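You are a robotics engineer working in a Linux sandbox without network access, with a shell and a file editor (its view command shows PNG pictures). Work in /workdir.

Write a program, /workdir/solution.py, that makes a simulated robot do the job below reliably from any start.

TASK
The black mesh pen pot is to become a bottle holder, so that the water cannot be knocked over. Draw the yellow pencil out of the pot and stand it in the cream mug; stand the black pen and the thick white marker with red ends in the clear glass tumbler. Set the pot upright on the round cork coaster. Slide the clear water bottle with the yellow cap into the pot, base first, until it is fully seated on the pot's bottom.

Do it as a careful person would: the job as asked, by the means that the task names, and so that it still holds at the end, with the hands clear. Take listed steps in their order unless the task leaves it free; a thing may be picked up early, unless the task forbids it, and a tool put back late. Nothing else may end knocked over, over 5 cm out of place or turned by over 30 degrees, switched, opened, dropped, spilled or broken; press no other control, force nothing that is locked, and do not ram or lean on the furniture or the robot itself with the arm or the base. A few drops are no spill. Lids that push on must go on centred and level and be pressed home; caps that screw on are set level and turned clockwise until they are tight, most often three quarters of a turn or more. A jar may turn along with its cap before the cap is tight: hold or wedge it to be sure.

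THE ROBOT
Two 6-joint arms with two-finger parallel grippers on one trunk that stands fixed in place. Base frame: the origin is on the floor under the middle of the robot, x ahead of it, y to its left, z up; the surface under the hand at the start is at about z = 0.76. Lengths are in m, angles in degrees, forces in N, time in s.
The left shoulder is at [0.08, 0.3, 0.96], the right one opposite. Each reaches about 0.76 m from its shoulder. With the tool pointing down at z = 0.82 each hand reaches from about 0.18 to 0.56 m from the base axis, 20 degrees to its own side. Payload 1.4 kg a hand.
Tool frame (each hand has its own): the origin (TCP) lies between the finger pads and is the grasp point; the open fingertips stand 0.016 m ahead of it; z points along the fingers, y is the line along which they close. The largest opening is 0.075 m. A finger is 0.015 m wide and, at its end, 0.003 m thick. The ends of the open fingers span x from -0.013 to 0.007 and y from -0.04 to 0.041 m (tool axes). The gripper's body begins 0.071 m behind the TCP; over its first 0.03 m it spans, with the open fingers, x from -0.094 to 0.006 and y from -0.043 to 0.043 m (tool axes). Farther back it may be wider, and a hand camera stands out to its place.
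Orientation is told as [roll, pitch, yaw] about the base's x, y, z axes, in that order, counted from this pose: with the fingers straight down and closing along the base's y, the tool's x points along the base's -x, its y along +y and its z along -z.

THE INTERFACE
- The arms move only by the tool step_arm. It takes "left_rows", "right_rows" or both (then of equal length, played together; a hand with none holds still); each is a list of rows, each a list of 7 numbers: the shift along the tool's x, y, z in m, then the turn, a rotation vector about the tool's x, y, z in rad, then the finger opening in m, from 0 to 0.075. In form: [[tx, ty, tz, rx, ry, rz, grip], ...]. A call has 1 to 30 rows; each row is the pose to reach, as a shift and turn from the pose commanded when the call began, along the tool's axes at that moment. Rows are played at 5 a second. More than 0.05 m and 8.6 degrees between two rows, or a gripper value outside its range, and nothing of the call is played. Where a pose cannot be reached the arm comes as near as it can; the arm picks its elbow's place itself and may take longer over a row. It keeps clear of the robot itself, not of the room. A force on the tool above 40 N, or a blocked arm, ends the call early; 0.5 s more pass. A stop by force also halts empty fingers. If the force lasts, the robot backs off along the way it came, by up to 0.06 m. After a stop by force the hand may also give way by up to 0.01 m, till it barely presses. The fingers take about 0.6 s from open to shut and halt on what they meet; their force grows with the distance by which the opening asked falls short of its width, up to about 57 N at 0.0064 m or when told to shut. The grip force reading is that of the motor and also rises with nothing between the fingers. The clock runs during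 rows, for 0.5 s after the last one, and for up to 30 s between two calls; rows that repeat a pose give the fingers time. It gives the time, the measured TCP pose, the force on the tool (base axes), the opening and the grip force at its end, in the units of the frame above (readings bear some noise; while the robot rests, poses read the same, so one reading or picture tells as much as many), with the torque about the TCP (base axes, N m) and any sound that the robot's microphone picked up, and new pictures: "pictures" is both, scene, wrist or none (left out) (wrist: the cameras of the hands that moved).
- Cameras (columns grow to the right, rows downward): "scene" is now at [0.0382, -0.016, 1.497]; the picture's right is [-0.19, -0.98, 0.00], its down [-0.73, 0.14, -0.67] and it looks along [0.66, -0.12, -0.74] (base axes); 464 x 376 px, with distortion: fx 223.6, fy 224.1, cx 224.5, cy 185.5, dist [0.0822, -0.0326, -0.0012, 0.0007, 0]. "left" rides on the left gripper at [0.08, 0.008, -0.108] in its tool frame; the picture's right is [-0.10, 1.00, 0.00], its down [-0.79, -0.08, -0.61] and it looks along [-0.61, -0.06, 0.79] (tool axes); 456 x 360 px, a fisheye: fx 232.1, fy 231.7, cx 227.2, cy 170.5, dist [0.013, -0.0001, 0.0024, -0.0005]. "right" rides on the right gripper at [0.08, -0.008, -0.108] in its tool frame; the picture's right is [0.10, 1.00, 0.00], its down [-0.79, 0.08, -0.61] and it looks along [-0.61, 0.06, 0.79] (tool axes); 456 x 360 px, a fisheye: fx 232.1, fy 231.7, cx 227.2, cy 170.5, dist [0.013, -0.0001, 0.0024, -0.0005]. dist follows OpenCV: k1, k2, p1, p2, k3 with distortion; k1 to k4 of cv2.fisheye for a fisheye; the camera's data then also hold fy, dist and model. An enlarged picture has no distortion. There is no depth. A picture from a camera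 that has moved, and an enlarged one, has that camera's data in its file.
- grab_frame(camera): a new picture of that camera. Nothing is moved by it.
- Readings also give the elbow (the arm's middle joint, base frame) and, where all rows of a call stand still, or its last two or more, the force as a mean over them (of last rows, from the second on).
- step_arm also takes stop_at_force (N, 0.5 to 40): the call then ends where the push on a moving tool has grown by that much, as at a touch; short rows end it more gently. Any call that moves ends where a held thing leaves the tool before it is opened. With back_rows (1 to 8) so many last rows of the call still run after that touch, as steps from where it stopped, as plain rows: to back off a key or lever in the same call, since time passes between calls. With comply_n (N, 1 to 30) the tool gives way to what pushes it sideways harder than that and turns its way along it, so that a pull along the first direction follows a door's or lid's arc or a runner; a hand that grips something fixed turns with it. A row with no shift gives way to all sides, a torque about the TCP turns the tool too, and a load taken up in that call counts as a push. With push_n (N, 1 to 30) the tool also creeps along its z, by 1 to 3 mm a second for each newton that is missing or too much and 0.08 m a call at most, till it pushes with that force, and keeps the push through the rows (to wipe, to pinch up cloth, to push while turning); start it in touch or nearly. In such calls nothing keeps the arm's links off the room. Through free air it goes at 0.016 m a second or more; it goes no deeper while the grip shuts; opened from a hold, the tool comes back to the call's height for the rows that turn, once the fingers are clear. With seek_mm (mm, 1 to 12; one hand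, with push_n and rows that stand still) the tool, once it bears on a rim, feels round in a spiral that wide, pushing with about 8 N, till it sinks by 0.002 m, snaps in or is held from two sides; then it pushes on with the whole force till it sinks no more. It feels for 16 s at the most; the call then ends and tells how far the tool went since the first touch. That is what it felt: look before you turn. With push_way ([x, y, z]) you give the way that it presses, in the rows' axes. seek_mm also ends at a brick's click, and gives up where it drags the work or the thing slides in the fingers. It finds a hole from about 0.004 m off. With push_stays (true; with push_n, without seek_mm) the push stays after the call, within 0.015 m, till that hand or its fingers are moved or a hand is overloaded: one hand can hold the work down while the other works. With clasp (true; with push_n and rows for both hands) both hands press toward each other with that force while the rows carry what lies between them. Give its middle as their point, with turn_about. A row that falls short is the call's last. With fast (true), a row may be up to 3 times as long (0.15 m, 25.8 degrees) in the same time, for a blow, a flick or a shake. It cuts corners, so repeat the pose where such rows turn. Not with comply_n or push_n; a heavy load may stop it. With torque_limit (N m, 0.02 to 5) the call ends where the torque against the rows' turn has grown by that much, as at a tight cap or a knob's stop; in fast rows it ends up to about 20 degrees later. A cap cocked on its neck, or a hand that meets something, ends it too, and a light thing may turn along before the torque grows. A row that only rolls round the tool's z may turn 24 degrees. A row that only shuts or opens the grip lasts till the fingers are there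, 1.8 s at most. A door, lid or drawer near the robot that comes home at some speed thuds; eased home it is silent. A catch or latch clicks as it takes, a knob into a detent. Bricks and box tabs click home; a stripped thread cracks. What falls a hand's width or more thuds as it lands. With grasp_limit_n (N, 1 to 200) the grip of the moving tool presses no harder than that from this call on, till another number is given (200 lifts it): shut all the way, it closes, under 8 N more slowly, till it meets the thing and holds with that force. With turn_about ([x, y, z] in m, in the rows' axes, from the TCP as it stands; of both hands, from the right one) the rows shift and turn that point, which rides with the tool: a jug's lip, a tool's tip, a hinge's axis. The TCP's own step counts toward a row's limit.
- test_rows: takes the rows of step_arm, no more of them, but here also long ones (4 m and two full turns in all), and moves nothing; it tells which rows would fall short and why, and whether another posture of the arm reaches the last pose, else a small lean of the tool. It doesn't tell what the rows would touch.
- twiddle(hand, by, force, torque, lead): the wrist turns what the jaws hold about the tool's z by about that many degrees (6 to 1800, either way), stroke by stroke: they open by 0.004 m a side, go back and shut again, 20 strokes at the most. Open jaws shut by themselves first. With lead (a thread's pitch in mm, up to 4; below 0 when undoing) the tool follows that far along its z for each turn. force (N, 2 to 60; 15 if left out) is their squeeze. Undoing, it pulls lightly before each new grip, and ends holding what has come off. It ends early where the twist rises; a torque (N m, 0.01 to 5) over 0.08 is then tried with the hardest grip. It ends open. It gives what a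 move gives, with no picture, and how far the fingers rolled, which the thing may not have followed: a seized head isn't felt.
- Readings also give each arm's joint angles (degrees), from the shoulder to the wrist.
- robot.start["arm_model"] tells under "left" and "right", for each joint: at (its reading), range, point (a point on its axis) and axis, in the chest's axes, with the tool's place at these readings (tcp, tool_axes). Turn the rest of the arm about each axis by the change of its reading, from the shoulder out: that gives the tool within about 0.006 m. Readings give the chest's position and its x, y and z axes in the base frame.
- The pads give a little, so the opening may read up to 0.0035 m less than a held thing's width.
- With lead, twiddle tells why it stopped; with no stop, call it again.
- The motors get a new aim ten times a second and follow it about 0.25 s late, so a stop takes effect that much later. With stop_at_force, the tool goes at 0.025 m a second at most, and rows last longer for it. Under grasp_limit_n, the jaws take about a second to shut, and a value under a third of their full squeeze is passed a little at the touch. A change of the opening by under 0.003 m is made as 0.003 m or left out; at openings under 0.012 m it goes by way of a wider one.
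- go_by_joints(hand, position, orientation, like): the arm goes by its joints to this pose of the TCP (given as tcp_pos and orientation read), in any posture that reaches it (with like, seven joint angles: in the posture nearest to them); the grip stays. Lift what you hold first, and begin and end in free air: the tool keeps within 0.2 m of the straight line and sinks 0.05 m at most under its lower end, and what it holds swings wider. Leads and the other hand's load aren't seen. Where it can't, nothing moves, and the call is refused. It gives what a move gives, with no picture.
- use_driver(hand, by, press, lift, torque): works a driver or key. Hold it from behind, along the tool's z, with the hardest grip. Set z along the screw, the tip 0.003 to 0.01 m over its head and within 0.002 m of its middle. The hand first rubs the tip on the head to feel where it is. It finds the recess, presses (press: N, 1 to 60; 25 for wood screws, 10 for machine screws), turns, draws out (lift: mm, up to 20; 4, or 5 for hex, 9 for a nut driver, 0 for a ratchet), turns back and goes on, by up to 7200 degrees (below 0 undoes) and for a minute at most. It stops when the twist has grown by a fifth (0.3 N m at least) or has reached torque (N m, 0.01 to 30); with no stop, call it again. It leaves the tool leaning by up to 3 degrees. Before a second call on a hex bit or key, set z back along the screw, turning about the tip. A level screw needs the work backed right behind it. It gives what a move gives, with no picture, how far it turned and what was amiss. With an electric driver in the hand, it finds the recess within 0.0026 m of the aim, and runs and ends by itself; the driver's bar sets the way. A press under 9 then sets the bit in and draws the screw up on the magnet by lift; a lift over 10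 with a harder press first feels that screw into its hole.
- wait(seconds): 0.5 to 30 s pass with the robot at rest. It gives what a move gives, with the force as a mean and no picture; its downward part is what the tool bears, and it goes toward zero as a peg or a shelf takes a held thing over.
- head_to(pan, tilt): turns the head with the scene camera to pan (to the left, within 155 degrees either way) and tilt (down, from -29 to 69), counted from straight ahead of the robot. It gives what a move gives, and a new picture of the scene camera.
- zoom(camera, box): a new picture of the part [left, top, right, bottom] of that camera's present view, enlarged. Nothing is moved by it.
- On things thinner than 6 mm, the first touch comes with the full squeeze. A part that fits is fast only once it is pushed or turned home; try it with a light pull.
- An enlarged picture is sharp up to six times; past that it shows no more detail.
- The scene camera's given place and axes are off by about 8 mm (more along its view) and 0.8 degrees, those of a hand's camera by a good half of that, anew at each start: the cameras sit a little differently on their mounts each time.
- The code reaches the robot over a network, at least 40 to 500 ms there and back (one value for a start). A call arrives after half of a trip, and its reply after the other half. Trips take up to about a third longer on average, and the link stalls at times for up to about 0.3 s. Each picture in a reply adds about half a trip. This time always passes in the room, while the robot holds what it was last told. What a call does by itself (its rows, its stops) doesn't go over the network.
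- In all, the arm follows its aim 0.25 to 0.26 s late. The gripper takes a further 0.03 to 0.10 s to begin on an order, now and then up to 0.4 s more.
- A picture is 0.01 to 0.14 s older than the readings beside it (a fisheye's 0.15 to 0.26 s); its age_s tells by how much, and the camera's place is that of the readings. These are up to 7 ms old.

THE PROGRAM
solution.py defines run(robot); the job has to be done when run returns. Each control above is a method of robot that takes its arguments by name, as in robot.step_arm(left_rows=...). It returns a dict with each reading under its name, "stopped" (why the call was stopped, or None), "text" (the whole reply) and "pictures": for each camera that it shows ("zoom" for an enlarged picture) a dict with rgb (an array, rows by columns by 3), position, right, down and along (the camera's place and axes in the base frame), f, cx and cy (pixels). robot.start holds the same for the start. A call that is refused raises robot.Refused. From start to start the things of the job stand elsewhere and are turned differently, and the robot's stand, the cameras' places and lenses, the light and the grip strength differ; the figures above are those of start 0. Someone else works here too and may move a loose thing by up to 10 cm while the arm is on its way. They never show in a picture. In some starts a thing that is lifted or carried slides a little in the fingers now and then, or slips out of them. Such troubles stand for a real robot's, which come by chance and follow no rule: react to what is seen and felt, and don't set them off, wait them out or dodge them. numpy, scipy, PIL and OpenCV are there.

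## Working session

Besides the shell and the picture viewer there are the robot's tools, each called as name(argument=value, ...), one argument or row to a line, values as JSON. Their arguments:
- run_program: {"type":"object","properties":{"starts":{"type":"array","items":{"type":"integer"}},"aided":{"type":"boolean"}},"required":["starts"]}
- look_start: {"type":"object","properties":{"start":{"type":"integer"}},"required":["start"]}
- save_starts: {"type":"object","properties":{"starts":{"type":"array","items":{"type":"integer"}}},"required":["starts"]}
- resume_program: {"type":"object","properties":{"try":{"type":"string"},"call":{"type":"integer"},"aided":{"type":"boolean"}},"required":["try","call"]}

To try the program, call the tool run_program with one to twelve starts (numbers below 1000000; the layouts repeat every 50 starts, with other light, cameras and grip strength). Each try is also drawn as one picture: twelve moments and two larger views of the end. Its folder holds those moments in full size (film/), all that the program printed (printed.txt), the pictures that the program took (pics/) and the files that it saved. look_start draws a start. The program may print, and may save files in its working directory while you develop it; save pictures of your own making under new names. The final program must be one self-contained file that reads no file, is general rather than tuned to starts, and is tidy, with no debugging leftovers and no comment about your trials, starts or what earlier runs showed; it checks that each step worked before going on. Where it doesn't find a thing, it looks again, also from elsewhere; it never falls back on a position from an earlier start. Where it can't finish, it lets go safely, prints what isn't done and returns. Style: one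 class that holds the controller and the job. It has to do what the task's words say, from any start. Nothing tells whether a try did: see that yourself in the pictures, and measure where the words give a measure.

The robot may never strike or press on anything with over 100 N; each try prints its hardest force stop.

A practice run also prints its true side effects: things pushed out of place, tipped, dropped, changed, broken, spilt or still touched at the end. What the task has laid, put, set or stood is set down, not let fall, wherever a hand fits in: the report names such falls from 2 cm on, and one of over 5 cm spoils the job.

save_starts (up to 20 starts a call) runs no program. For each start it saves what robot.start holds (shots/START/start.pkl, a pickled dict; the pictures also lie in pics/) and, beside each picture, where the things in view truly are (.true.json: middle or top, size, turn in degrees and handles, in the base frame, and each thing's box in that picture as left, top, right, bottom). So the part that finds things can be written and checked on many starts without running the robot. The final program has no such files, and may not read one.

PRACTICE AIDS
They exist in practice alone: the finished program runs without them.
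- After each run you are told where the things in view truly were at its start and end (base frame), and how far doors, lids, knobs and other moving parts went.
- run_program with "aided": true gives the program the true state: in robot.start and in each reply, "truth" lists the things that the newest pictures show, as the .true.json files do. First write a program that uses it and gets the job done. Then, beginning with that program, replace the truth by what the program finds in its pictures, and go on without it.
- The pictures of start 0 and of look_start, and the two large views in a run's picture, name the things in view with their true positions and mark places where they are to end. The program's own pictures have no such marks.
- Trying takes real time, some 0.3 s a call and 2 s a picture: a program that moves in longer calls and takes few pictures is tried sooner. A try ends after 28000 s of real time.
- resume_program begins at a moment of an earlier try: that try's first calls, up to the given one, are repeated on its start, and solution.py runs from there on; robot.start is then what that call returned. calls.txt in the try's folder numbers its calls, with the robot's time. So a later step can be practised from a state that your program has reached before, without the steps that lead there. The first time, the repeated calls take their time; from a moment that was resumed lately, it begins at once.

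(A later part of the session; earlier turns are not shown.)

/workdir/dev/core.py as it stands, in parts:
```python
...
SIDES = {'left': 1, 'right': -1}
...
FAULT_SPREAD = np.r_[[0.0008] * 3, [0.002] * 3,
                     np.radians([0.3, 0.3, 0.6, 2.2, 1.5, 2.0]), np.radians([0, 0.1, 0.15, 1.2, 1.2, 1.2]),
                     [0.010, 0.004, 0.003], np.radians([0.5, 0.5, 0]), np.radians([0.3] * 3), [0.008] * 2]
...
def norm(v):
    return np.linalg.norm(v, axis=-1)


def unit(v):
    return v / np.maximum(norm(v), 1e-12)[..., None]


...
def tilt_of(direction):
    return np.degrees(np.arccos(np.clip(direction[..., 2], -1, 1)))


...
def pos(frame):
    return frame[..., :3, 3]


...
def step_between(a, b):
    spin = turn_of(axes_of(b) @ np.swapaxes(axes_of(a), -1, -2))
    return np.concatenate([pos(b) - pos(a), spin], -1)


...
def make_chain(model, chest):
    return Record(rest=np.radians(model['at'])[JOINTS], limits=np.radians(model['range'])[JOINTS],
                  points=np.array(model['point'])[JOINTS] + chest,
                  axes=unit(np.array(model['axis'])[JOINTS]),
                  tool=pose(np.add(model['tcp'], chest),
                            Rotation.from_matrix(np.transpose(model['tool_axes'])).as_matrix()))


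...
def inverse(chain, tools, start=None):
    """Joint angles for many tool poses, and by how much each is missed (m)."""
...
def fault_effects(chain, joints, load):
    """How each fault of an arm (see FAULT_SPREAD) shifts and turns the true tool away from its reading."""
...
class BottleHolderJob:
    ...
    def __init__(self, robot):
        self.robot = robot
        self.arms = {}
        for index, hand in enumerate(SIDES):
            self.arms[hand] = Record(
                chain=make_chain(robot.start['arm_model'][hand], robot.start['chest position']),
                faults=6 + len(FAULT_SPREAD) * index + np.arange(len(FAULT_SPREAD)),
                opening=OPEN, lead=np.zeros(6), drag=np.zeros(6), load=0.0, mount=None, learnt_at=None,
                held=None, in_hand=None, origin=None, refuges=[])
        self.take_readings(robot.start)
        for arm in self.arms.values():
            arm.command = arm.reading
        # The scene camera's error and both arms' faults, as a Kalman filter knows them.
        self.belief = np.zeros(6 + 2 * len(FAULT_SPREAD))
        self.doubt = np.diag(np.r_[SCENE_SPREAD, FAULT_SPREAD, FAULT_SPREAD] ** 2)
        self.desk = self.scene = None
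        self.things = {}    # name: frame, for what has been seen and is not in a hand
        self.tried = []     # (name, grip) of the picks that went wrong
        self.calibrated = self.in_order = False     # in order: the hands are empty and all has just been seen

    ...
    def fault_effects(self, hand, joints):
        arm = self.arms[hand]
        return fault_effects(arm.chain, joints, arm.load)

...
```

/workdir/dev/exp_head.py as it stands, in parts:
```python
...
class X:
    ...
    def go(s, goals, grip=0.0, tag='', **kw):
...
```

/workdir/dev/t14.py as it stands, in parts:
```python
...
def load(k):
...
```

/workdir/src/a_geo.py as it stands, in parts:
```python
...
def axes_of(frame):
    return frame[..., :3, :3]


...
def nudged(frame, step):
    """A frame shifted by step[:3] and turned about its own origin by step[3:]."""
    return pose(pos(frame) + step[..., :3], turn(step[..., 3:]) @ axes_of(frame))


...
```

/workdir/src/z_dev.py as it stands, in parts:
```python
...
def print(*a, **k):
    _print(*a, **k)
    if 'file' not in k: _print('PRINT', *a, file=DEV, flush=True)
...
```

resume_program(
  try="023_start27",
  call=295,
  aided=true,
)

```text
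start 27: the program ran to its end; ended at 437 s after 17 calls; force stops 0; side effects: water/cap is still touched; picture: runs/025_start27/film.png
truly, at the start (base frame, m): pencil middle [0.437, 0.035, 0.849], turned -178.0 degrees; mug middle [0.515, 0.246, 0.807], turned 152.0 degrees; marker pen middle [0.398, 0.049, 0.831], turned 48.0 degrees; tumbler middle [0.521, 0.021, 0.806], turned 106.0 degrees; pen middle [0.419, 0.058, 0.835], turned -123.0 degrees; pen pot middle [0.405, 0.034, 0.809], turned -59.0 degrees; coaster middle [0.579, -0.124, 0.763], turned -36.0 degrees; water bottle middle [0.431, -0.23, 0.866], turned -50.0 degrees; lid middle [0.431, -0.23, 0.97], turned -50.0 degrees; control key middle [0.367, -0.639, 0.785], slid to -0.0 (shut 0.0, open 0.004); backtick key middle [0.44, -0.621, 0.792], slid to -0.0 (shut 0.0, open 0.004); tab key middle [0.423, -0.63, 0.79], slid to -0.0 (shut 0.0, open 0.004); caps lock key middle [0.405, -0.636, 0.788], slid to -0.0 (shut 0.0, open 0.004); pen middle [0.74, 0.345, 0.765], turned -6.0 degrees; escape key middle [0.464, -0.616, 0.795], slid to -0.0 (shut 0.0, open 0.004); shift key middle [0.387, -0.645, 0.787], slid to -0.0 (shut 0.0, open 0.004)
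truly, at the end (base frame, m): pencil middle [0.536, 0.207, 0.852], turned 93.0 degrees; mug middle [0.515, 0.246, 0.807], turned 152.0 degrees; marker pen middle [0.506, 0.021, 0.839], turned 48.0 degrees; tumbler middle [0.521, 0.021, 0.806], turned 106.0 degrees; pen middle [0.542, 0.0, 0.842], turned 121.0 degrees; pen pot middle [0.581, -0.122, 0.815], turned -83.0 degrees; coaster middle [0.579, -0.124, 0.763], turned -36.0 degrees; water bottle middle [0.397, -0.237, 0.869], turned -48.0 degrees; lid middle [0.426, -0.233, 0.968], turned -48.0 degrees; memory stick middle [0.8, -0.203, 0.764], turned -78.0 degrees; escape key middle [0.464, -0.616, 0.795], slid to -0.0 (shut 0.0, open 0.004); headphones middle [0.638, -0.578, 0.802], turned -90.0 degrees; memory stick middle [0.8, -0.152, 0.764], turned -103.0 degrees; headphone stand middle [0.76, -0.01, 0.901], turned -90.0 degrees; backtick key middle [0.44, -0.621, 0.792], slid to -0.0 (shut 0.0, open 0.004); headphone lead middle [0.62, -0.567, 0.77]
truly, parts that move: control key slides from 0 (shut) to 4 (open) mm: -0 at the start, -0 to -0 on the way, -0 at the end; backtick key slides from 0 (shut) to 4 (open) mm: -0 at the start, -0 to -0 on the way, -0 at the end; tab key slides from 0 (shut) to 4 (open) mm: -0 at the start, -0 to -0 on the way, -0 at the end; caps lock key slides from 0 (shut) to 4 (open) mm: -0 at the start, -0 to -0 on the way, -0 at the end; escape key slides from 0 (shut) to 4 (open) mm: -0 at the start, -0 to -0 on the way, -0 at the end; shift key slides from 0 (shut) to 4 (open) mm: -0 at the start, -0 to -0 on the way, -0 at the end
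1.9 34.5  6.2] dq [-0.1 -1.  -1.8 -3.4 -0.1 -0.3] F [-1.4, -0.4, -0.6] [0.09, -0.18, 0.03] stopped in row 5 (right hand): the arm was blocked; the commanded pose
   back 4 dt 1.4 z 1008.1 dip 10.0 dev [ 1.1  1.4 -0.8  1. ] dq [-0.2  0.5  0.3 -1.2 -0.5  0.8] F [-2.9, 0.9, 2.4] [-0.12, 0.24, -0.01] 
36/6 norepeat 4 dt 2.0 z 1007.9 dip 10.7 dev [ 6.   2.8 35.4  7.1] dq [ 0.3 -1.7 -0.9 -4.6  0.3 -0.2] F [-0.8, -1.0, -1.3] [0.07, -0.18, -0.03] stopped in row 4 (right hand): the arm was blocked; the commanded pose
   back 4 dt 1.4 z 1008.1 dip 9.7 dev [ 2.   2.6 -0.8  1.1] dq [ 0.   0.8 -0.1 -0.8 -0.4  1.1] F [-3.0, -0.9, 1.8] [-0.08, 0.18, -0.07] 
36/6 stop_at 5 dt 2.7 z 1007.9 dip 10.6 dev [ 6.8  3.  35.4  7. ] dq [ 0.2 -1.4 -1.1 -4.6  0.2  0. ] F [-0.3, -0.8, -1.1] [0.06, -0.03, 0.02] stopped in row 5 (right hand): the arm was blocked; the commanded pose
   back 4 dt 1.4 z 1007.5 dip 9.6 dev [ 1.1  2.6 -0.2  1.1] dq [ 0.1  0.5 -0.2 -0.2 -0.3  1. ] F [-4.3, 0.4, 0.9] [-0.12, 0.14, 0.04] 
36/6 fast 5 dt 2.1 z 1007.3 dip 10.5 dev [ 5.1  2.6 36.   6.9] dq [ 0.3 -2.  -1.  -3.8  0.3 -0. ] F [-0.2, -0.3, -0.5] [0.07, 0.01, 0.01] stopped in row 5 (right hand): the arm was blocked; the commanded pose
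   back 4 dt 1.4 z 1007.0 dip 10.0 dev [1.9 2.1 0.3 1.3] dq [-0.3  0.6  0.  -1.1 -0.8  1. ] F [-3.4, -1.5, -0.2] [-0.07, 0.13, 0.06] 
36/6 torque 5 dt 2.1 z 1006.9 dip 10.7 dev [ 7.2  2.8 36.4  7.2] dq [ 0.1 -1.5 -1.2 -4.5 -0.1  0. ] F [-0.1, -0.1, -1.3] [0.04, 0.15, -0.01] stopped in row 5 (right hand): the arm was blocked; the commanded pose
   back 4 dt 1.5 z 1005.8 dip 10.0 dev [1.3 2.9 1.5 1.4] dq [-0.   0.3 -0.2 -0.4 -0.6  1.1] F [-5.0, -1.4, -2.1] [-0.12, 0.05, 0.0] 
hard 3 dt 1.2 z 1005.8 dip 9.9 dev [0.9 3.2 1.5 1.6] dq [-0.1  0.2 -0.2 -0.2 -0.8  1.3] F [-3.8, -0.8, -0.1] [-0.13, 0.14, 0.08] 
36/6 hard 5 dt 2.1 z 1005.3 dip 10.9 dev [ 6.7  3.2 38.   7.5] dq [ 0.1 -1.8 -1.2 -4.4 -0.2  0.2] F [-0.7, -1.0, -0.3] [0.0, 0.17, 0.02] stopped in row 5 (right hand): the arm was blocked; the commanded pose
   back 4 dt 1.4 z 1004.7 dip 10.5 dev [2.9 2.6 2.6 1.7] dq [-0.2  0.7 -0.1 -1.4 -0.8  1.1] F [-4.8, -1.5, 0.0] [-0.16, 0.22, 0.05] 
36/6 comply 5 dt 2.1 z 1003.6 dip 11.4 dev [ 8.6  3.1 39.7  8. ] dq [-0.  -1.4 -1.3 -5.2 -0.1  0.2] F [0.0, -0.1, -1.2] [0.02, 0.1, 0.0] stopped in row 5 (right hand): the arm was blocked; the commanded pose
   back 4 dt 1.4 z 1003.6 dip 10.5 dev [3.3 2.6 3.7 1.7] dq [-0.2  0.6 -0.4 -1.1 -0.7  1.2] F [-5.2, -1.3, -2.2] [-0.15, 0.17, 0.03]
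```

```bash
cd /workdir && head -4 runs/025_start27/printed.txt; cat > dev/exp1.py <<'E'
def run(robot):
    x = X(robot, '023_start27', 57, 'left'); base = x.cmd
    side = axes_of(base)[:, 1]
    def at(up, pitch): return nudged(base, np.r_[0, 0, up / 1000, -np.radians(pitch) * side])
    for i in range(4, 18):
        g = at(5 * i, min(0.8 * i, 9.5))
        if x.go([g, g], tag=str(i)): return
    x.go([g] * 10, tag='still')
    x.go([g] * 10, tag='still')
    print(x.rep['text'])
E
cat src/0_head.py src/a_geo.py dev/exp_head.py dev/exp1.py > solution.py
```

```text
28/7 5 dt 2.2 z 1008.7 dip 8.2 dev [ 4.6  0.3 26.6  5.6] dq [ 0.3 -1.1 -0.4 -4.2  0.8 -0.9] F [-0.2, 0.6, -0.9] [0.04, -0.01, -0.02] stopped in row 5 (right hand): the arm was blocked; the commanded pose
   back 4 dt 1.4 z 1007.6 dip 9.1 dev [ 1.1  0.8 -0.3  0.6] dq [ 0.   0.3 -0.6  0.8 -0.1  0.4] F [-1.2, 0.2, -0.6] [0.06, -0.05, -0.04] 
34/4 5 dt 2.1 z 1006.8 dip 11.8 dev [ 8.8  1.9 34.5  6.2] dq [-0.1 -1.  -1.8 -3.4 -0.1 -0.3] F [-1.4, -0.4, -0.6] [0.09, -0.18, 0.03] stopped in row 5 (right hand): the arm was blocked; the commanded pose
   back 4 dt 1.4 z 1008.1 dip 10.0 dev [ 1.1  1.4 -0.8  1. ] dq [-0.2  0.5  0.3 -1.2 -0.5  0.8] F [-2.9, 0.9, 2.4] [-0.12, 0.24, -0.01] 
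```

resume_program(
  try="023_start27",
  call=326,
  aided=true,
)

```text
start 27: the program ran to its end; ended at 473 s after 16 calls; force stops 0; side effects: water/cap is still touched; picture: runs/026_start27/film.png
truly, at the start (base frame, m): pencil middle [0.437, 0.035, 0.849], turned -178.0 degrees; mug middle [0.515, 0.246, 0.807], turned 152.0 degrees; marker pen middle [0.398, 0.049, 0.831], turned 48.0 degrees; tumbler middle [0.521, 0.021, 0.806], turned 106.0 degrees; pen middle [0.419, 0.058, 0.835], turned -123.0 degrees; pen pot middle [0.405, 0.034, 0.809], turned -59.0 degrees; coaster middle [0.579, -0.124, 0.763], turned -36.0 degrees; water bottle middle [0.431, -0.23, 0.866], turned -50.0 degrees; lid middle [0.431, -0.23, 0.97], turned -50.0 degrees; control key middle [0.367, -0.639, 0.785], slid to -0.0 (shut 0.0, open 0.004); backtick key middle [0.44, -0.621, 0.792], slid to -0.0 (shut 0.0, open 0.004); tab key middle [0.423, -0.63, 0.79], slid to -0.0 (shut 0.0, open 0.004); caps lock key middle [0.405, -0.636, 0.788], slid to -0.0 (shut 0.0, open 0.004); pen middle [0.74, 0.345, 0.765], turned -6.0 degrees; escape key middle [0.464, -0.616, 0.795], slid to -0.0 (shut 0.0, open 0.004); shift key middle [0.387, -0.645, 0.787], slid to -0.0 (shut 0.0, open 0.004)
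truly, at the end (base frame, m): pencil middle [0.536, 0.207, 0.852], turned 93.0 degrees; mug middle [0.515, 0.246, 0.807], turned 152.0 degrees; marker pen middle [0.506, 0.021, 0.839], turned 48.0 degrees; tumbler middle [0.521, 0.021, 0.806], turned 106.0 degrees; pen middle [0.542, 0.0, 0.842], turned 121.0 degrees; pen pot middle [0.581, -0.122, 0.815], turned -83.0 degrees; coaster middle [0.579, -0.124, 0.763], turned -36.0 degrees; water bottle middle [0.418, -0.226, 0.877], turned -49.0 degrees; lid middle [0.416, -0.229, 0.981], turned -49.0 degrees; escape key middle [0.464, -0.616, 0.795], slid to -0.0 (shut 0.0, open 0.004); backtick key middle [0.44, -0.621, 0.792], slid to -0.0 (shut 0.0, open 0.004); memory stick middle [0.8, -0.203, 0.764], turned -78.0 degrees; headphones middle [0.638, -0.578, 0.802], turned -90.0 degrees; tab key middle [0.423, -0.63, 0.79], slid to -0.0 (shut 0.0, open 0.004); headphone stand middle [0.76, -0.01, 0.901], turned -90.0 degrees; control key middle [0.367, -0.639, 0.785], slid to -0.0 (shut 0.0, open 0.004)
truly, parts that move: control key slides from 0 (shut) to 4 (open) mm: -0 at the start, -0 to -0 on the way, -0 at the end; backtick key slides from 0 (shut) to 4 (open) mm: -0 at the start, -0 to -0 on the way, -0 at the end; tab key slides from 0 (shut) to 4 (open) mm: -0 at the start, -0 to -0 on the way, -0 at the end; caps lock key slides from 0 (shut) to 4 (open) mm: -0 at the start, -0 to -0 on the way, -0 at the end; escape key slides from 0 (shut) to 4 (open) mm: -0 at the start, -0 to -0 on the way, -0 at the end; shift key slides from 0 (shut) to 4 (open) mm: -0 at the start, -0 to -0 on the way, -0 at the end; one key slides from 0 (shut) to 4 (open) mm: -0 at the start, -0 to -0 on the way, -0 at the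 end; function one key slides from 0 (shut) to 4 (open) mm: -0 at the start, -0 to -0 on the way, -0 at the end
0.15, 0.16, 0.0] 
8 2 dt 1.0 z 973.3 dip 6.5 dev [ 0.4 -4.2 40.6  6.4] dq [ 0.3 -2.  -0.3 -4.   0.2 -1. ] F [3.1, -4.5, -3.6] [0.11, 0.17, 0.04] 
9 2 dt 1.0 z 973.7 dip 6.2 dev [ 1.1 -4.3 45.2  6.9] dq [ 0.3 -2.2 -0.5 -4.1  0.4 -1.1] F [3.9, -3.4, -3.7] [-0.07, 0.05, -0.04] 
10 2 dt 1.0 z 973.6 dip 6.1 dev [ 1.7 -4.  50.3  7.6] dq [ 0.2 -2.5 -0.6 -4.4  0.2 -1.1] F [1.6, -3.2, -4.3] [-0.05, 0.08, 0.0] 
11 2 dt 1.0 z 973.9 dip 6.0 dev [ 1.4 -4.3 55.   8.3] dq [ 0.3 -2.7 -0.7 -4.7  0.3 -1.1] F [3.1, -4.6, -4.1] [0.02, 0.12, -0.01] 
12 2 dt 1.0 z 974.5 dip 5.7 dev [ 2.3 -4.2 59.4  8.7] dq [ 0.2 -2.9 -1.  -4.7  0.2 -1.2] F [3.7, -5.1, -4.7] [-0.1, 0.06, -0.07] 
13 2 dt 1.0 z 974.7 dip 5.9 dev [ 2.6 -4.6 64.2  8.9] dq [ 0.1 -3.2 -1.5 -4.2  0.1 -1.2] F [1.5, -3.4, -5.8] [-0.16, -0.01, -0.04] 
14 2 dt 1.1 z 974.9 dip 6.5 dev [ 2.7 -5.7 69.   9.5] dq [ 0.2 -3.3 -1.9 -4.2  0.  -1.2] F [-0.2, 0.5, -6.5] [-0.16, -0.02, -0.05] 
15 2 dt 1.0 z 975.3 dip 7.3 dev [ 3.2 -5.8 73.6 10.3] dq [ 0.1 -3.5 -1.9 -4.8  0.  -1.2] F [-0.1, 1.4, -8.4] [-0.2, -0.03, -0.05] 
16 2 dt 1.0 z 978.6 dip 7.6 dev [ 3.4 -6.7 75.3 10.6] dq [ 0.2 -3.4 -2.2 -4.9  0.1 -1.2] F [0.4, 0.6, -7.7] [-0.18, 0.02, -0.02] 
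17 2 dt 1.0 z 984.3 dip 7.5 dev [ 2.8 -5.8 74.6 10.5] dq [ 0.1 -3.4 -2.  -5.  -0.1 -1.2] F [1.1, -1.1, -7.3] [-0.13, 0.01, -0.02] 
still 10 dt 2.6 z 984.7 dip 7.5 dev [ 2.7 -5.7 74.2 10.5] dq [ 0.2 -3.4 -1.9 -5.1  0.1 -1.2] F [1.0, -0.6, -7.2] [-0.13, 0.0, -0.02] 
still 10 dt 2.6 z 985.0 dip 7.4 dev [ 2.8 -5.7 73.9 10.4] dq [ 0.2 -3.4 -2.  -4.9  0.1 -1.1] F [0.5, -0.8, -6.5] [-0.12, -0.01, -0.09] 
t: 473.4
left_tcp_pos: [0.4112, -0.2327, 0.985]
left_orientation: [-24.9, -81.8, -31.4]
left_wrist_force: [0.5, -0.8, -6.5]
left_mean force: [0.66, -0.75, -7.05]
left_ft_torque: [-0.12, -0.01, -0.09]
left_finger_gap: 0.0303
left_grip_force: 28.4
left_joint angles: [56.3, 37.0, 0.0, 92.9, -32.4, 89.9, 3.5]
left_elbow: [0.1592, 0.1511, 1.1709]
right_tcp_pos: [0.3299, -0.3295, 1.1014]
right_orientation: [-10.1, -34.9, 41.3]
right_wrist_force: [-0.8, -0.5, -0.7]
right_mean force: [-1.32, 0.06, -1.35]
right_ft_torque: [0.01, -0.05, 0.02]
right_finger_gap: 0.0534
right_grip_force: 0.0
right_joint angles: [-12.4, -15.9, 0.0, 93.6, 71.7, 69.5, -44.9]
right_elbow: [0.009, -0.2891, 1.2139]
left joints allow a turn about the tool's z of: [120.0, -110.0]
chest position: [0.0001, 0.0001, 0.9599]
chest axes: [[1.0, 0.0, -0.0001], [0.0, 1.0, 0.0], [0.0001, 0.0, 1.0]]
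head pan, tilt: [0.0, 52.1]
stops so far: 2
```

```bash
cd /workdir && cat runs/026_start27/printed.txt | cut -c1-220 | head -20
```

```text
4 2 dt 1.1 z 972.3 dip 7.2 dev [ 0.5 -3.4 21.6  3.9] dq [ 0.2 -0.9 -0.  -3.   0.1 -0.6] F [2.1, -2.3, -1.8] [0.05, 0.01, -0.01] 
5 2 dt 1.0 z 972.1 dip 7.1 dev [ 0.2 -3.7 26.8  4.6] dq [ 0.2 -1.2 -0.  -3.3  0.1 -0.7] F [-0.2, -0.3, -1.0] [0.07, 0.09, 0.04] 
6 2 dt 1.0 z 972.6 dip 7.0 dev [ 0.5 -3.5 31.3  5.3] dq [ 0.2 -1.5  0.1 -3.8  0.1 -0.8] F [1.7, -2.1, -1.6] [0.12, 0.13, 0.01] 
7 2 dt 1.2 z 972.8 dip 6.9 dev [ 0.4 -3.7 36.1  6. ] dq [ 0.3 -1.8  0.  -4.1  0.2 -0.9] F [2.6, -3.1, -1.9] [0.15, 0.16, 0.0] 
8 2 dt 1.0 z 973.3 dip 6.5 dev [ 0.4 -4.2 40.6  6.4] dq [ 0.3 -2.  -0.3 -4.   0.2 -1. ] F [3.1, -4.5, -3.6] [0.11, 0.17, 0.04] 
9 2 dt 1.0 z 973.7 dip 6.2 dev [ 1.1 -4.3 45.2  6.9] dq [ 0.3 -2.2 -0.5 -4.1  0.4 -1.1] F [3.9, -3.4, -3.7] [-0.07, 0.05, -0.04] 
10 2 dt 1.0 z 973.6 dip 6.1 dev [ 1.7 -4.  50.3  7.6] dq [ 0.2 -2.5 -0.6 -4.4  0.2 -1.1] F [1.6, -3.2, -4.3] [-0.05, 0.08, 0.0] 
11 2 dt 1.0 z 973.9 dip 6.0 dev [ 1.4 -4.3 55.   8.3] dq [ 0.3 -2.7 -0.7 -4.7  0.3 -1.1] F [3.1, -4.6, -4.1] [0.02, 0.12, -0.01] 
12 2 dt 1.0 z 974.5 dip 5.7 dev [ 2.3 -4.2 59.4  8.7] dq [ 0.2 -2.9 -1.  -4.7  0.2 -1.2] F [3.7, -5.1, -4.7] [-0.1, 0.06, -0.07] 
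13 2 dt 1.0 z 974.7 dip 5.9 dev [ 2.6 -4.6 64.2  8.9] dq [ 0.1 -3.2 -1.5 -4.2  0.1 -1.2] F [1.5, -3.4, -5.8] [-0.16, -0.01, -0.04] 
14 2 dt 1.1 z 974.9 dip 6.5 dev [ 2.7 -5.7 69.   9.5] dq [ 0.2 -3.3 -1.9 -4.2  0.  -1.2] F [-0.2, 0.5, -6.5] [-0.16, -0.02, -0.05] 
15 2 dt 1.0 z 975.3 dip 7.3 dev [ 3.2 -5.8 73.6 10.3] dq [ 0.1 -3.5 -1.9 -4.8  0.  -1.2] F [-0.1, 1.4, -8.4] [-0.2, -0.03, -0.05] 
16 2 dt 1.0 z 978.6 dip 7.6 dev [ 3.4 -6.7 75.3 10.6] dq [ 0.2 -3.4 -2.2 -4.9  0.1 -1.2] F [0.4, 0.6, -7.7] [-0.18, 0.02, -0.02] 
17 2 dt 1.0 z 984.3 dip 7.5 dev [ 2.8 -5.8 74.6 10.5] dq [ 0.1 -3.4 -2.  -5.  -0.1 -1.2] F [1.1, -1.1, -7.3] [-0.13, 0.01, -0.02] 
still 10 dt 2.6 z 984.7 dip 7.5 dev [ 2.7 -5.7 74.2 10.5] dq [ 0.2 -3.4 -1.9 -5.1  0.1 -1.2] F [1.0, -0.6, -7.2] [-0.13, 0.0, -0.02] 
still 10 dt 2.6 z 985.0 dip 7.4 dev [ 2.8 -5.7 73.9 10.4] dq [ 0.2 -3.4 -2.  -4.9  0.1 -1.1] F [0.5, -0.8, -6.5] [-0.12, -0.01, -0.09] 
t: 473.4
left_tcp_pos: [0.4112, -0.2327, 0.985]
left_orientation: [-24.9, -81.8, -31.4]
left_wrist_force: [0.5, -0.8, -6.5]
```

```bash
cd /workdir && cat > dev/t43.py <<'E'
import sys, pickle, glob
sys.path.insert(0,'dev')
from core import *
np.set_printoptions(precision=1, suppress=True, linewidth=220)
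for run in sys.argv[1:]:
    L=pickle.load(open(run+'/log.pkl','rb'))
    E=[e for e in L['log'] if e.tag=='held' and e.name=='bottle']
    M=[m for m in L['moves'] if m[4]=='bottle']
    if not M: continue
    stops=sum(bool(L['calls'][m[6]-1][2]['stopped']) for m in M)
    s=''
    for e in E[:2]:
        for ih in ([e.extra[1]] if e is E[0] else [])+[e.extra[2]]:
            g=np.linalg.inv(ih); z=axes_of(g)[:,2]; out=unit(z*[1,1,0])
            s+=' | fwd %.1f h %.1f dip %.0f'%(pos(g)@out*1000,pos(g)[2]*1000,tilt_of(z)-90)
    print(run[5:],M[0][0],'stops',stops,'gap %.1f'%(M[0][5]*1000),s)
E
python3 dev/t43.py runs/020_start1[0-9] runs/021_start* runs/022_start2[0-9] runs/022_start19 runs/023_start27 2>&1 | cut -c1-260
python3 - <<'E'
import sys, pickle
sys.path.insert(0,'/workdir/dev')
from core import *
L=pickle.load(open('/workdir/runs/020_start18/log.pkl','rb'))
for m in L['moves']:
    if m[4]=='bottle':
        e=step_between(m[2],m[1]); print(m[6], '%.0f %.1f'%(norm(e[:3])*1000,np.degrees(norm(e[3:]))), end=' | ')
E
```

```text
020_start10 right stops 0 gap 29.7  | fwd 0.4 h 197.6 dip 40 | fwd -0.8 h 194.6 dip 39 | fwd 3.9 h 194.3 dip 41
020_start11 right stops 0 gap 29.6  | fwd 1.4 h 196.9 dip 40 | fwd -1.1 h 205.1 dip 38 | fwd 1.6 h 203.9 dip 40
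020_start12 right stops 0 gap 29.4  | fwd -1.0 h 195.0 dip 30 | fwd -0.9 h 205.0 dip 30 | fwd -3.3 h 191.3 dip 29
020_start14 right stops 0 gap 29.4  | fwd 0.7 h 195.3 dip 40 | fwd 0.5 h 190.6 dip 40 | fwd 0.2 h 190.8 dip 39
020_start15 right stops 0 gap 29.4  | fwd -1.2 h 195.9 dip 40 | fwd -1.4 h 192.9 dip 38 | fwd 1.2 h 192.3 dip 40
020_start16 right stops 0 gap 29.8  | fwd -0.5 h 196.6 dip 30 | fwd -4.0 h 204.0 dip 28 | fwd -1.7 h 194.9 dip 28
020_start17 right stops 0 gap 29.9  | fwd 0.7 h 196.4 dip 30 | fwd 2.6 h 206.5 dip 30 | fwd 3.2 h 191.4 dip 31
020_start18 right stops 1 gap 30.1  | fwd 1.0 h 198.7 dip 10 | fwd 0.7 h 204.8 dip 10 | fwd 0.4 h 205.4 dip 9
021_start13 right stops 0 gap 29.4  | fwd 0.2 h 195.6 dip 20 | fwd -0.8 h 190.9 dip 19 | fwd 3.0 h 190.6 dip 19
021_start18 right stops 0 gap 30.3  | fwd 0.2 h 197.3 dip -0 | fwd 0.5 h 191.8 dip 1 | fwd 4.0 h 191.4 dip 3
022_start20 right stops 0 gap 29.7  | fwd 0.2 h 196.4 dip 30 | fwd 1.2 h 191.8 dip 31 | fwd 3.6 h 192.6 dip 31
022_start22 right stops 0 gap 29.5  | fwd -0.8 h 194.5 dip 30 | fwd 2.8 h 190.8 dip 31 | fwd 3.3 h 191.5 dip 33
022_start23 right stops 0 gap 29.6  | fwd -0.3 h 195.8 dip 20 | fwd -7.8 h 191.8 dip 17 | fwd -5.5 h 189.1 dip 17
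022_start24 right stops 0 gap 30.1  | fwd -0.1 h 198.7 dip 20 | fwd -1.7 h 194.9 dip 19 | fwd 2.8 h 195.6 dip 20
022_start25 right stops 0 gap 29.4  | fwd -0.3 h 194.4 dip 30 | fwd 4.2 h 188.3 dip 31 | fwd 3.6 h 187.8 dip 32
022_start26 right stops 0 gap 29.6  | fwd 1.7 h 196.2 dip 30 | fwd 0.0 h 193.4 dip 28 | fwd 4.0 h 192.1 dip 31
022_start27 right stops 15 gap 29.1  | fwd 0.1 h 194.2 dip 40 | fwd 1.7 h 190.1 dip 39
022_start29 right stops 0 gap 29.2  | fwd 0.0 h 197.5 dip 30 | fwd -2.8 h 191.9 dip 29 | fwd 2.1 h 190.6 dip 29
022_start19 right stops 0 gap 29.6  | fwd 2.0 h 196.4 dip 40 | fwd -0.0 h 194.4 dip 39 | fwd 1.2 h 193.7 dip 37
023_start27 right stops 3 gap 29.7  | fwd 0.5 h 198.1 dip 10 | fwd 1.2 h 192.3 dip 10 | fwd 4.5 h 193.3 dip 5
232 53 9.0 | 234 53 8.3 | 235 46 7.4 | 236 48 7.8 | 241 66 9.6 | 242 63 9.5 | 243 66 9.6 | 244 92 14.0 | 246 45 5.9 | 247 30 3.6 | 248 38 4.4 | 249 44 5.0 | 250 30 3.8 | 251 13 4.2 | 281 46 5.0 | 282 36 4.0 | 284 33 4.7 | 285 34 4.8 | 286 32 4.6 | 291 41 5.9 | 292 27 4.7 | 293 54 6.8 | 294 55 6.8 | 295 51 6.3 | 300 28 4.8 | 301 20 2.6 | 
```

```bash
cd /workdir && cat > dev/t44.py <<'E'
import sys, pickle, glob
sys.path.insert(0,'dev')
from core import *
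np.set_printoptions(precision=1, suppress=True, linewidth=220)
for run in sys.argv[1:]:
    L=pickle.load(open(run+'/log.pkl','rb')); out={}; first={}
    for m in L['moves']:
        h=m[0]; ch=make_chain(L['start']['arm_model'][h], L['start']['chest position'])
        if m[4]!='bottle' and not (h not in first and m[5]>0.027 and m[5]<0.032 and L['calls'][m[6]-1][1][h+'_rows'][-1][6]==0): continue
        k,kw,rep=L['calls'][m[6]-1]
        fl=L['belief'][6+len(FAULT_SPREAD)*list(SIDES).index(h)+np.arange(len(FAULT_SPREAD))]
        T=m[7] if len(m)>7 else nudged(m[2], fl@fault_effects(ch,m[3],4.5*(m[4]=='bottle')))
        q=inverse(ch,np.array([m[1],T]),np.array([m[3],m[3]]))[0]; d=np.degrees(q[0]-q[1]); e=step_between(T,m[1])
        if h not in first: o=step_between(T,m[2]); first[h]='offset %.0f mm %.1f deg'%(norm(o[:3])*1000,np.degrees(norm(o[3:])))
        if rep['stopped']: 
            if h in out: out[h].append(None)
            continue
        if m[4]=='bottle' and not any(o is None for o in out.get(h,[])): out.setdefault(h,[]).append(np.r_[norm(e[:3])*1000,np.degrees(norm(e[3:])),np.abs(d)])
    for h in first: print(run[5:],h,first[h],'max',np.max([o for o in out.get(h,[[0]]) if o is not None],0), 'STOP' if any(o is None for o in out.get(h,[])) else '')
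E
python3 dev/t44.py runs/020_start1[0-9] runs/021_start* runs/022_start2[0-9] runs/022_start19 runs/023_start27 2>&1 | cut -c1-260
```

```text
020_start10 right offset 7 mm 1.9 deg max [58.1 10.   1.6  4.6  1.3  6.7  2.1  0.9] 
020_start11 right offset 4 mm 1.4 deg max [53.   8.6  0.8  4.1  0.9  5.8  0.7  1.1] 
020_start12 right offset 7 mm 3.8 deg max [64.3 12.5  0.1  4.9  2.9  9.3  1.2  3.7] 
020_start14 right offset 8 mm 2.2 deg max [40.1  7.5  1.   2.2  4.5  3.6  2.2  1. ] 
020_start15 right offset 10 mm 4.0 deg max [47.1 10.8  1.5  5.2  2.3  7.6  2.9  0.9] 
020_start16 right offset 11 mm 5.2 deg max [45.3  8.1  0.8  1.9  3.8  4.4  2.5  5. ] 
020_start17 right offset 8 mm 4.5 deg max [59.9 12.   1.4  5.3  3.3  8.7  1.8  4.4] 
020_start18 right offset 10 mm 1.9 deg max [77.8 11.6  1.1  6.   4.3  9.9  0.9  1.7] STOP
021_start13 right offset 13 mm 2.2 deg max [53.7  8.   0.4  2.8  5.5  4.3  1.7  0.8] 
021_start18 right offset 11 mm 2.0 deg max [65.1 11.4  1.6  3.6  3.4 10.1  1.8  1.8] 
022_start20 right offset 2 mm 2.9 deg max [50.  10.3  0.5  4.   1.8  6.5  2.6  3.2] 
022_start22 right offset 9 mm 1.9 deg max [53.6  8.7  0.3  2.2  3.9  4.3  1.8  0.5] 
022_start23 right offset 7 mm 2.6 deg max [67.7 11.7  0.3  3.9  1.8  8.4  1.7  1.6] 
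022_start24 right offset 11 mm 3.6 deg max [55.6  7.6  0.5  3.2  4.1  4.7  1.4  2.8] 
022_start25 right offset 11 mm 2.5 deg max [51.6  9.   0.5  3.4  5.9  4.6  1.4  2.7] 
022_start26 right offset 11 mm 2.5 deg max [61.5 11.3  0.6  3.9  2.3  8.2  1.9  1.9] 
022_start27 right offset 41 mm 10.8 deg max [81.5 18.2  2.9  9.3  1.4  9.5  5.   4.3] STOP
022_start29 right offset 3 mm 2.3 deg max [47.4  9.8  0.6  2.7  1.5  6.5  3.2  2.8] 
022_start19 right offset 12 mm 2.3 deg max [56.4 10.1  1.4  2.8  2.2  7.5  1.6  1.4] 
023_start27 right offset 52 mm 10.9 deg max [51.8 10.8  4.1  9.8  3.5  3.6  6.8  3. ] STOP
023_start27 left offset 14 mm 3.9 deg max [94.9 14.   0.3  3.9  3.6  8.3  1.3  2.7] 
```

```bash
cd /workdir && sed -n 80,125p runs/023_start27/dev.txt | cut -c1-200; cat dev/t38.py; python3 dev/t38.py 023_start27 bottle 59 99
```

```text
[65 466/245s]   stand tumbler [514.2  23.3   0. ] tilt 0 q 3.94 2 8649
[65 466/245s]   held bottle q 1.81 change [-5.5 -4.5 -2.   0.1  0.1 -1.2] [ 573.3 -122.8  136.6] tilt 1
[65 466/245s]      centre [ 574.2 -120.3  244.6] true [ 579. -123.  243.] z [0.896, 1.11]
[65 466/245s]  plan place ('left', 'pot') [ 573.9 -120.3  961.3] az -40 dip 10
[67 471/258s]   settle [ 1.1  0.9 -0.3 -0.1  0.  -0.1] lead [-2.7 -0.7  0.4  0.5 -0.2 -0.5]
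   TRUE move pot [-2.  6.  4.] tilt 8 call 79
   TRUE move pot [-18.  22.  -5.] tilt 0 call 80
   TRUE move pot [ 4. -7.  0.] tilt 0 call 81
   TRUE move pot [ 5. -5.  0.] tilt 0 call 82
[87 514/461s]   lower [-0.4 -0.4  1.8 -0.2  0.  -0.1] lead [-1.2 -0.6 -3.9  0.8 -0.  -0.4]
[88 514/463s]   learn left True [-0.1 -1.9  3.7 -0.4 -0.3 -0.3]
[91 514/474s]   stand pot [ 567.8 -104.8    6. ] tilt 0 q 1.28 2 8649
[91 514/474s]   stand pot [ 567.9 -104.8    6. ] tilt 0 q 1.28 2 49
[91 514/474s]   stand coaster [ 570.7 -121.2    0. ] tilt 0 q 1.47 2 8649
[91 514/474s]   stand tumbler [514.5  30.    0. ] tilt 0 q 1.33 2 8649
[91 514/474s]   held bottle q 1.46 change [  3.   14.3 -18.1  -0.1   4.5   4.3] [ 568.5 -101.3   26.8] tilt 6
[91 514/474s]      centre [ 569.2 -111.7  134.3] true [ 577. -114.  129.] z [0.779, 0.999]
[92 517/480s]   lower [-0.4 -0.1  2.4 -0.1 -0.1 -0.1] lead [-0.9 -0.6 -5.   0.9  0.  -0.4]
[98 528/511s]  fingers left 0.053 gap 0.0534
[99 531/516s] SET DOWN
[107 538/532s]   stand stand [748.8 -11.3   0. ] tilt 0 q 2.14 1 107520
[107 538/533s]   stand bottle [ 573.7 -100.8    9. ] tilt 0 q 1.77 1 107520
[107 538/533s]   stand mug [524.6 242.5   0. ] tilt 0 q 1.71 1 107520
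[107 538/534s]   stand pot [510.9  22.9   0. ] tilt 0 q 0.90 1 107520
[107 538/534s]   stand pot [ 567.2 -106.8    6. ] tilt 0 q 1.28 1 49
[107 538/535s]   stand coaster [695.  196.7   0. ] tilt 0 q 0.97 1 107520
[107 538/535s]   stand coaster [ 572.4 -122.2    0. ] tilt 0 q 1.08 1 49
[107 538/535s]   stand tumbler [514.2  23.3   0. ] tilt 0 q 3.88 1 107520
[108 538/539s]   learn left True [ 0.3  0.  -0.4 -0.  -0.1 -0.1]
[110 538/544s]   learn right True [-0.2 -1.5  0.7 -0.  -0.  -0.3]
[111 538/547s]   inside pencil pot [534.8 -98.2   8. ] tilt 18 q 0.35 3
[111 538/548s]   inside pencil mug [527.5 225.1  10.1] tilt 10 q 2.08 3
[111 538/548s]   inside marker pot [553.9 -87.1   7.9] tilt 27 q 0.63 3
[111 538/548s]   inside marker tumbler [499.3  23.9  13.9] tilt 0 q 2.19 3
[111 538/548s]   inside pen pot [ 596.5 -125.    11.4] tilt 36 q 1.07 3
[111 538/548s]   inside pen tumbler [528.1  11.   14.5] tilt 9 q 2.71 3
[111 538/548s]   stand coaster [ 571.5 -121.8    0. ] tilt 0 q 1.07 3 169
[111 538/549s]   stand pot [ 569.7 -105.6    6. ] tilt 0 q 1.16 3 169
[111 538/549s]   stand bottle [ 573.2 -100.6    9. ] tilt 0 q 1.76 3 169
[111 538/549s] STOCK [{'pot': 'coaster'}]
[111 538/549s]  plan bottle left cost 37.6 [ 573.2 -100.6  968.3] az -32 dip 10
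[111 538/550s]  plan bottle right cost 33.9 [ 573.2 -100.6  970.8] az 24 dip 30
[111 538/550s] PICK bottle right
[113 549/555s]  fingers right 0.053 gap 0.0534
[116 555/562s]   settle [ 1.6 -0.  -1.9 -0.   0.1 -0.2] lead [-6.  -1.2  5.2  1.7  0.1 -0.3]
[117 555/564s]   learn left True [ 0.1  0.2 -0.2  0.   0.1  0.1]
import sys, pickle, glob
sys.path.insert(0,'dev')
from core import *
np.set_printoptions(precision=0, suppress=True, linewidth=220)
run,name,a,b=sys.argv[1:5]
L=pickle.load(open('runs/'+run+'/log.pkl','rb'))
for m in L['moves']:
    if int(a)<=m[6]<=int(b) and name in m[8]:
        t=m[8][name]; c=np.array(t['centre'])
        print(m[6],m[0][0],m[4],'gap %.1f'%(m[5]*1000),'tool',pos(m[7])*1000,'true',c*1000,'tilt',t['tilt'],'rel',(c-pos(m[7]))*1000)
59 l bottle gap 30.3 tool [ 415. -230.  986.] true [ 420. -233.  897.] tilt 0 rel [  5.  -3. -89.]
60 r None gap 53.4 tool [ 323. -318. 1085.] true [ 419. -233.  898.] tilt 1 rel [  96.   85. -187.]
61 l bottle gap 30.3 tool [ 576. -119. 1089.] true [ 579. -123. 1002.] tilt 1 rel [  3.  -4. -87.]
66 l bottle gap 30.3 tool [ 576. -120. 1086.] true [ 582. -121. 1000.] tilt 1 rel [  6.  -1. -86.]
67 l bottle gap 30.3 tool [ 575. -119. 1080.] true [ 580. -119.  993.] tilt 1 rel [  5.   0. -87.]
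68 l bottle gap 30.3 tool [ 575. -119. 1068.] true [ 579. -118.  982.] tilt 1 rel [  4.   1. -86.]
69 l bottle gap 30.3 tool [ 574. -121. 1064.] true [ 578. -119.  977.] tilt 1 rel [  4.   2. -87.]
70 l bottle gap 30.3 tool [ 574. -121. 1053.] true [ 579. -119.  967.] tilt 1 rel [  5.   2. -86.]
71 l bottle gap 30.3 tool [ 574. -120. 1052.] true [ 579. -119.  966.] tilt 1 rel [  5.   1. -86.]
72 l bottle gap 30.0 tool [ 574. -121. 1052.] true [ 579. -120.  966.] tilt 1 rel [  5.   1. -86.]
73 l bottle gap 30.0 tool [ 574. -122. 1051.] true [ 579. -120.  966.] tilt 2 rel [  5.   2. -85.]
74 l bottle gap 30.0 tool [ 575. -121. 1050.] true [ 579. -120.  965.] tilt 2 rel [  4.   1. -85.]
75 l bottle gap 30.0 tool [ 575. -121. 1050.] true [ 579. -120.  965.] tilt 2 rel [  4.   1. -85.]
76 l bottle gap 30.0 tool [ 574. -122. 1050.] true [ 579. -120.  965.] tilt 2 rel [  5.   2. -85.]
77 l bottle gap 30.0 tool [ 575. -122. 1049.] true [ 578. -120.  965.] tilt 2 rel [  3.   2. -84.]
78 l bottle gap 30.0 tool [ 574. -121. 1049.] true [ 577. -119.  965.] tilt 3 rel [  3.   2. -84.]
79 l bottle gap 30.0 tool [ 572. -118. 1047.] true [ 575. -112.  963.] tilt 5 rel [  3.   6. -84.]
80 l bottle gap 30.0 tool [ 569. -113. 1003.] true [ 565. -103.  918.] tilt 9 rel [ -4.  10. -85.]
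81 l bottle gap 30.0 tool [ 573. -118.  996.] true [ 570. -108.  911.] tilt 8 rel [ -3.  10. -85.]
82 l bottle gap 30.0 tool [ 575. -121. 1000.] true [ 575. -114.  914.] tilt 6 rel [  0.   7. -86.]
83 l bottle gap 30.3 tool [ 575. -122. 1003.] true [ 577. -115.  916.] tilt 5 rel [  2.   7. -87.]
84 l bottle gap 30.3 tool [ 575. -121.  999.] true [ 577. -114.  912.] tilt 5 rel [  2.   7. -87.]
85 l bottle gap 30.3 tool [ 573. -121.  993.] true [ 577. -114.  907.] tilt 5 rel [  4.   7. -86.]
86 l bottle gap 30.3 tool [ 574. -120.  982.] true [ 578. -113.  896.] tilt 5 rel [  4.   7. -86.]
87 l bottle gap 30.3 tool [ 573. -121.  975.] true [ 577. -114.  889.] tilt 5 rel [  4.   7. -86.]
92 l bottle gap 30.3 tool [ 573. -123.  970.] true [ 578. -113.  880.] tilt 6 rel [  5.  10. -90.]
93 l bottle gap 30.3 tool [ 573. -123.  967.] true [ 578. -113.  878.] tilt 6 rel [  5.  10. -89.]
94 l bottle gap 30.3 tool [ 573. -123.  968.] true [ 578. -113.  878.] tilt 6 rel [  5.  10. -90.]
95 l bottle gap 30.3 tool [ 573. -124.  968.] true [ 578. -113.  878.] tilt 6 rel [  5.  11. -90.]
96 l bottle gap 30.3 tool [ 574. -123.  968.] true [ 579. -114.  878.] tilt 6 rel [  5.   9. -90.]
97 l bottle gap 30.3 tool [ 575. -122.  969.] true [ 579. -113.  878.] tilt 6 rel [  4.   9. -91.]
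98 l None gap 53.4 tool [ 574. -122.  967.] true [ 578. -105.  877.] tilt 1 rel [  4.  17. -90.]
99 l None gap 53.1 tool [ 575. -118. 1000.] true [ 579. -103.  876.] tilt 0 rel [   4.   15. -124.]
```

```bash
cd /workdir && cat > dev/t45.py <<'E'
import sys, pickle, glob
sys.path.insert(0,'dev')
from core import *
np.set_printoptions(precision=0, suppress=True, linewidth=260)
for run in sys.argv[1:]:
    L=pickle.load(open(run+'/log.pkl','rb'))
    M=[m for m in L['moves'] if m[4]=='bottle' and len(m)>8]
    rows=[]
    for m in M:
        b,p=np.array(m[8]['bottle']['centre']),np.array(m[8]['pot']['centre'])
        if norm((b-p)[:2])<0.03: rows.append((m[6],(b-p)*1000,p*1000,m[8]['bottle']['tilt'],m[8]['pot']['tilt']))
    if rows:
        print(run[5:],M[0][0],'pot moved',rows[-1][2]-rows[0][2],'max pot tilt',max(r[4] for r in rows))
        print('    ',' '.join('%.0f(%.0f,%.0f t%d)'%(r[1][2]-155.5,r[1][0],r[1][1],r[3]) for r in rows if -45<r[1][2]-155.5<45))
print(M[0][8]['bottle'])
E
python3 dev/t45.py runs/021_start* runs/022_start2[0-9] runs/022_start19 runs/023_start27 2>&1 | cut -c1-330
```

```text
021_start13 right pot moved [ 0. -1.  0.] max pot tilt 0
     34(2,-1 t1) 32(-1,-1 t1) 18(-4,-1 t1) 17(-3,-1 t1) 18(-2,0 t1) 6(-3,0 t1) -2(-3,0 t1) -11(-3,0 t1) -20(-3,0 t1) -33(-4,0 t1)
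021_start18 right pot moved [ 0. -1.  0.] max pot tilt 0
     36(0,1 t2) 30(1,2 t1) 26(0,1 t1) 25(-1,0 t1) 23(-1,1 t1) 13(-1,1 t1) 1(-2,1 t1) -12(-2,1 t1) -26(-1,0 t1) -34(-1,0 t1)
022_start20 right pot moved [-1.  0.  0.] max pot tilt 0
     30(2,1 t1) 28(0,0 t0) 25(-1,-1 t0) 20(-2,-1 t1) 5(-2,-1 t1) -7(0,-2 t1) -16(-1,-1 t1) -26(-2,-1 t1) -34(-2,0 t1) -42(-3,1 t1)
022_start22 right pot moved [1. 1. 0.] max pot tilt 0
     29(3,-1 t1) 21(3,5 t0) 22(2,4 t1) 6(2,3 t1) -4(2,3 t1) -13(2,3 t1) -24(2,3 t1) -35(2,3 t1)
022_start23 right pot moved [-1.  0.  0.] max pot tilt 0
     34(0,4 t2) 32(-1,4 t1) 16(-6,1 t2) 17(-5,1 t2) 6(-4,2 t3) -4(-6,1 t3) -9(-4,1 t3) -18(-5,0 t3) -32(-5,0 t3)
022_start24 right pot moved [-1.  0.  0.] max pot tilt 0
     32(-1,2 t1) 15(-2,-1 t1) 18(-1,-1 t1) 7(-1,0 t1) -0(-2,0 t1) -13(-3,1 t1) -24(-4,1 t1) -28(-4,2 t1) -41(-5,1 t0)
022_start25 right pot moved [1. 0. 0.] max pot tilt 0
     30(1,-3 t1) 23(1,5 t0) 22(2,4 t1) 20(0,4 t1) 10(1,3 t1) -12(1,2 t2) -16(2,2 t1) -24(1,3 t1) -33(2,3 t1) -40(1,2 t1)
022_start26 right pot moved [0. 0. 0.] max pot tilt 0
     30(1,4 t1) 30(0,1 t1) 16(-1,0 t1) 17(-1,0 t1) 20(0,0 t2) 13(-2,0 t2) 8(-2,-1 t2) -1(1,-1 t2) -6(-1,-1 t2) -22(-2,-2 t2) -30(-1,-1 t2) -40(0,-1 t2)
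022_start27 right pot moved [0. 0. 0.] max pot tilt 0
     9(-15,-5 t4)
022_start29 right pot moved [0. 1. 0.] max pot tilt 0
     24(-4,0 t0) 21(1,3 t2) 21(0,1 t2) 14(-1,0 t1) 2(0,1 t2) -9(-2,0 t2) -18(-3,-1 t2) -24(-2,-1 t2) -37(-4,0 t1)
022_start19 right pot moved [-1.  0.  0.] max pot tilt 0
     26(3,3 t1) 22(-1,-1 t0) 15(-1,-1 t0) 11(-3,-1 t0) -0(-3,-1 t0) -8(-3,-2 t0) -18(-3,-2 t0) -30(-4,-1 t0) -42(-4,-1 t0)
023_start27 right pot moved [-21.  12.   0.] max pot tilt 8
     32(-2,-1 t1) 30(1,1 t1) 23(-1,3 t1) 12(-2,4 t1) 7(-3,3 t1) -3(-2,3 t1) -4(-2,3 t1) -4(-2,2 t1) -4(-2,2 t2) -5(-2,2 t2) -5(-2,2 t2) -5(-2,1 t2) -5(-3,1 t2) -6(-4,1 t3) -12(-4,2 t5)
{'name': 'water bottle', 'centre': [0.412, -0.233, 0.876], 'size': [0.064, 0.064, 0.213], 'yaw': -50.0, 'tilt': 5, 'foot_top_z': [0.766, 0.986]}
```

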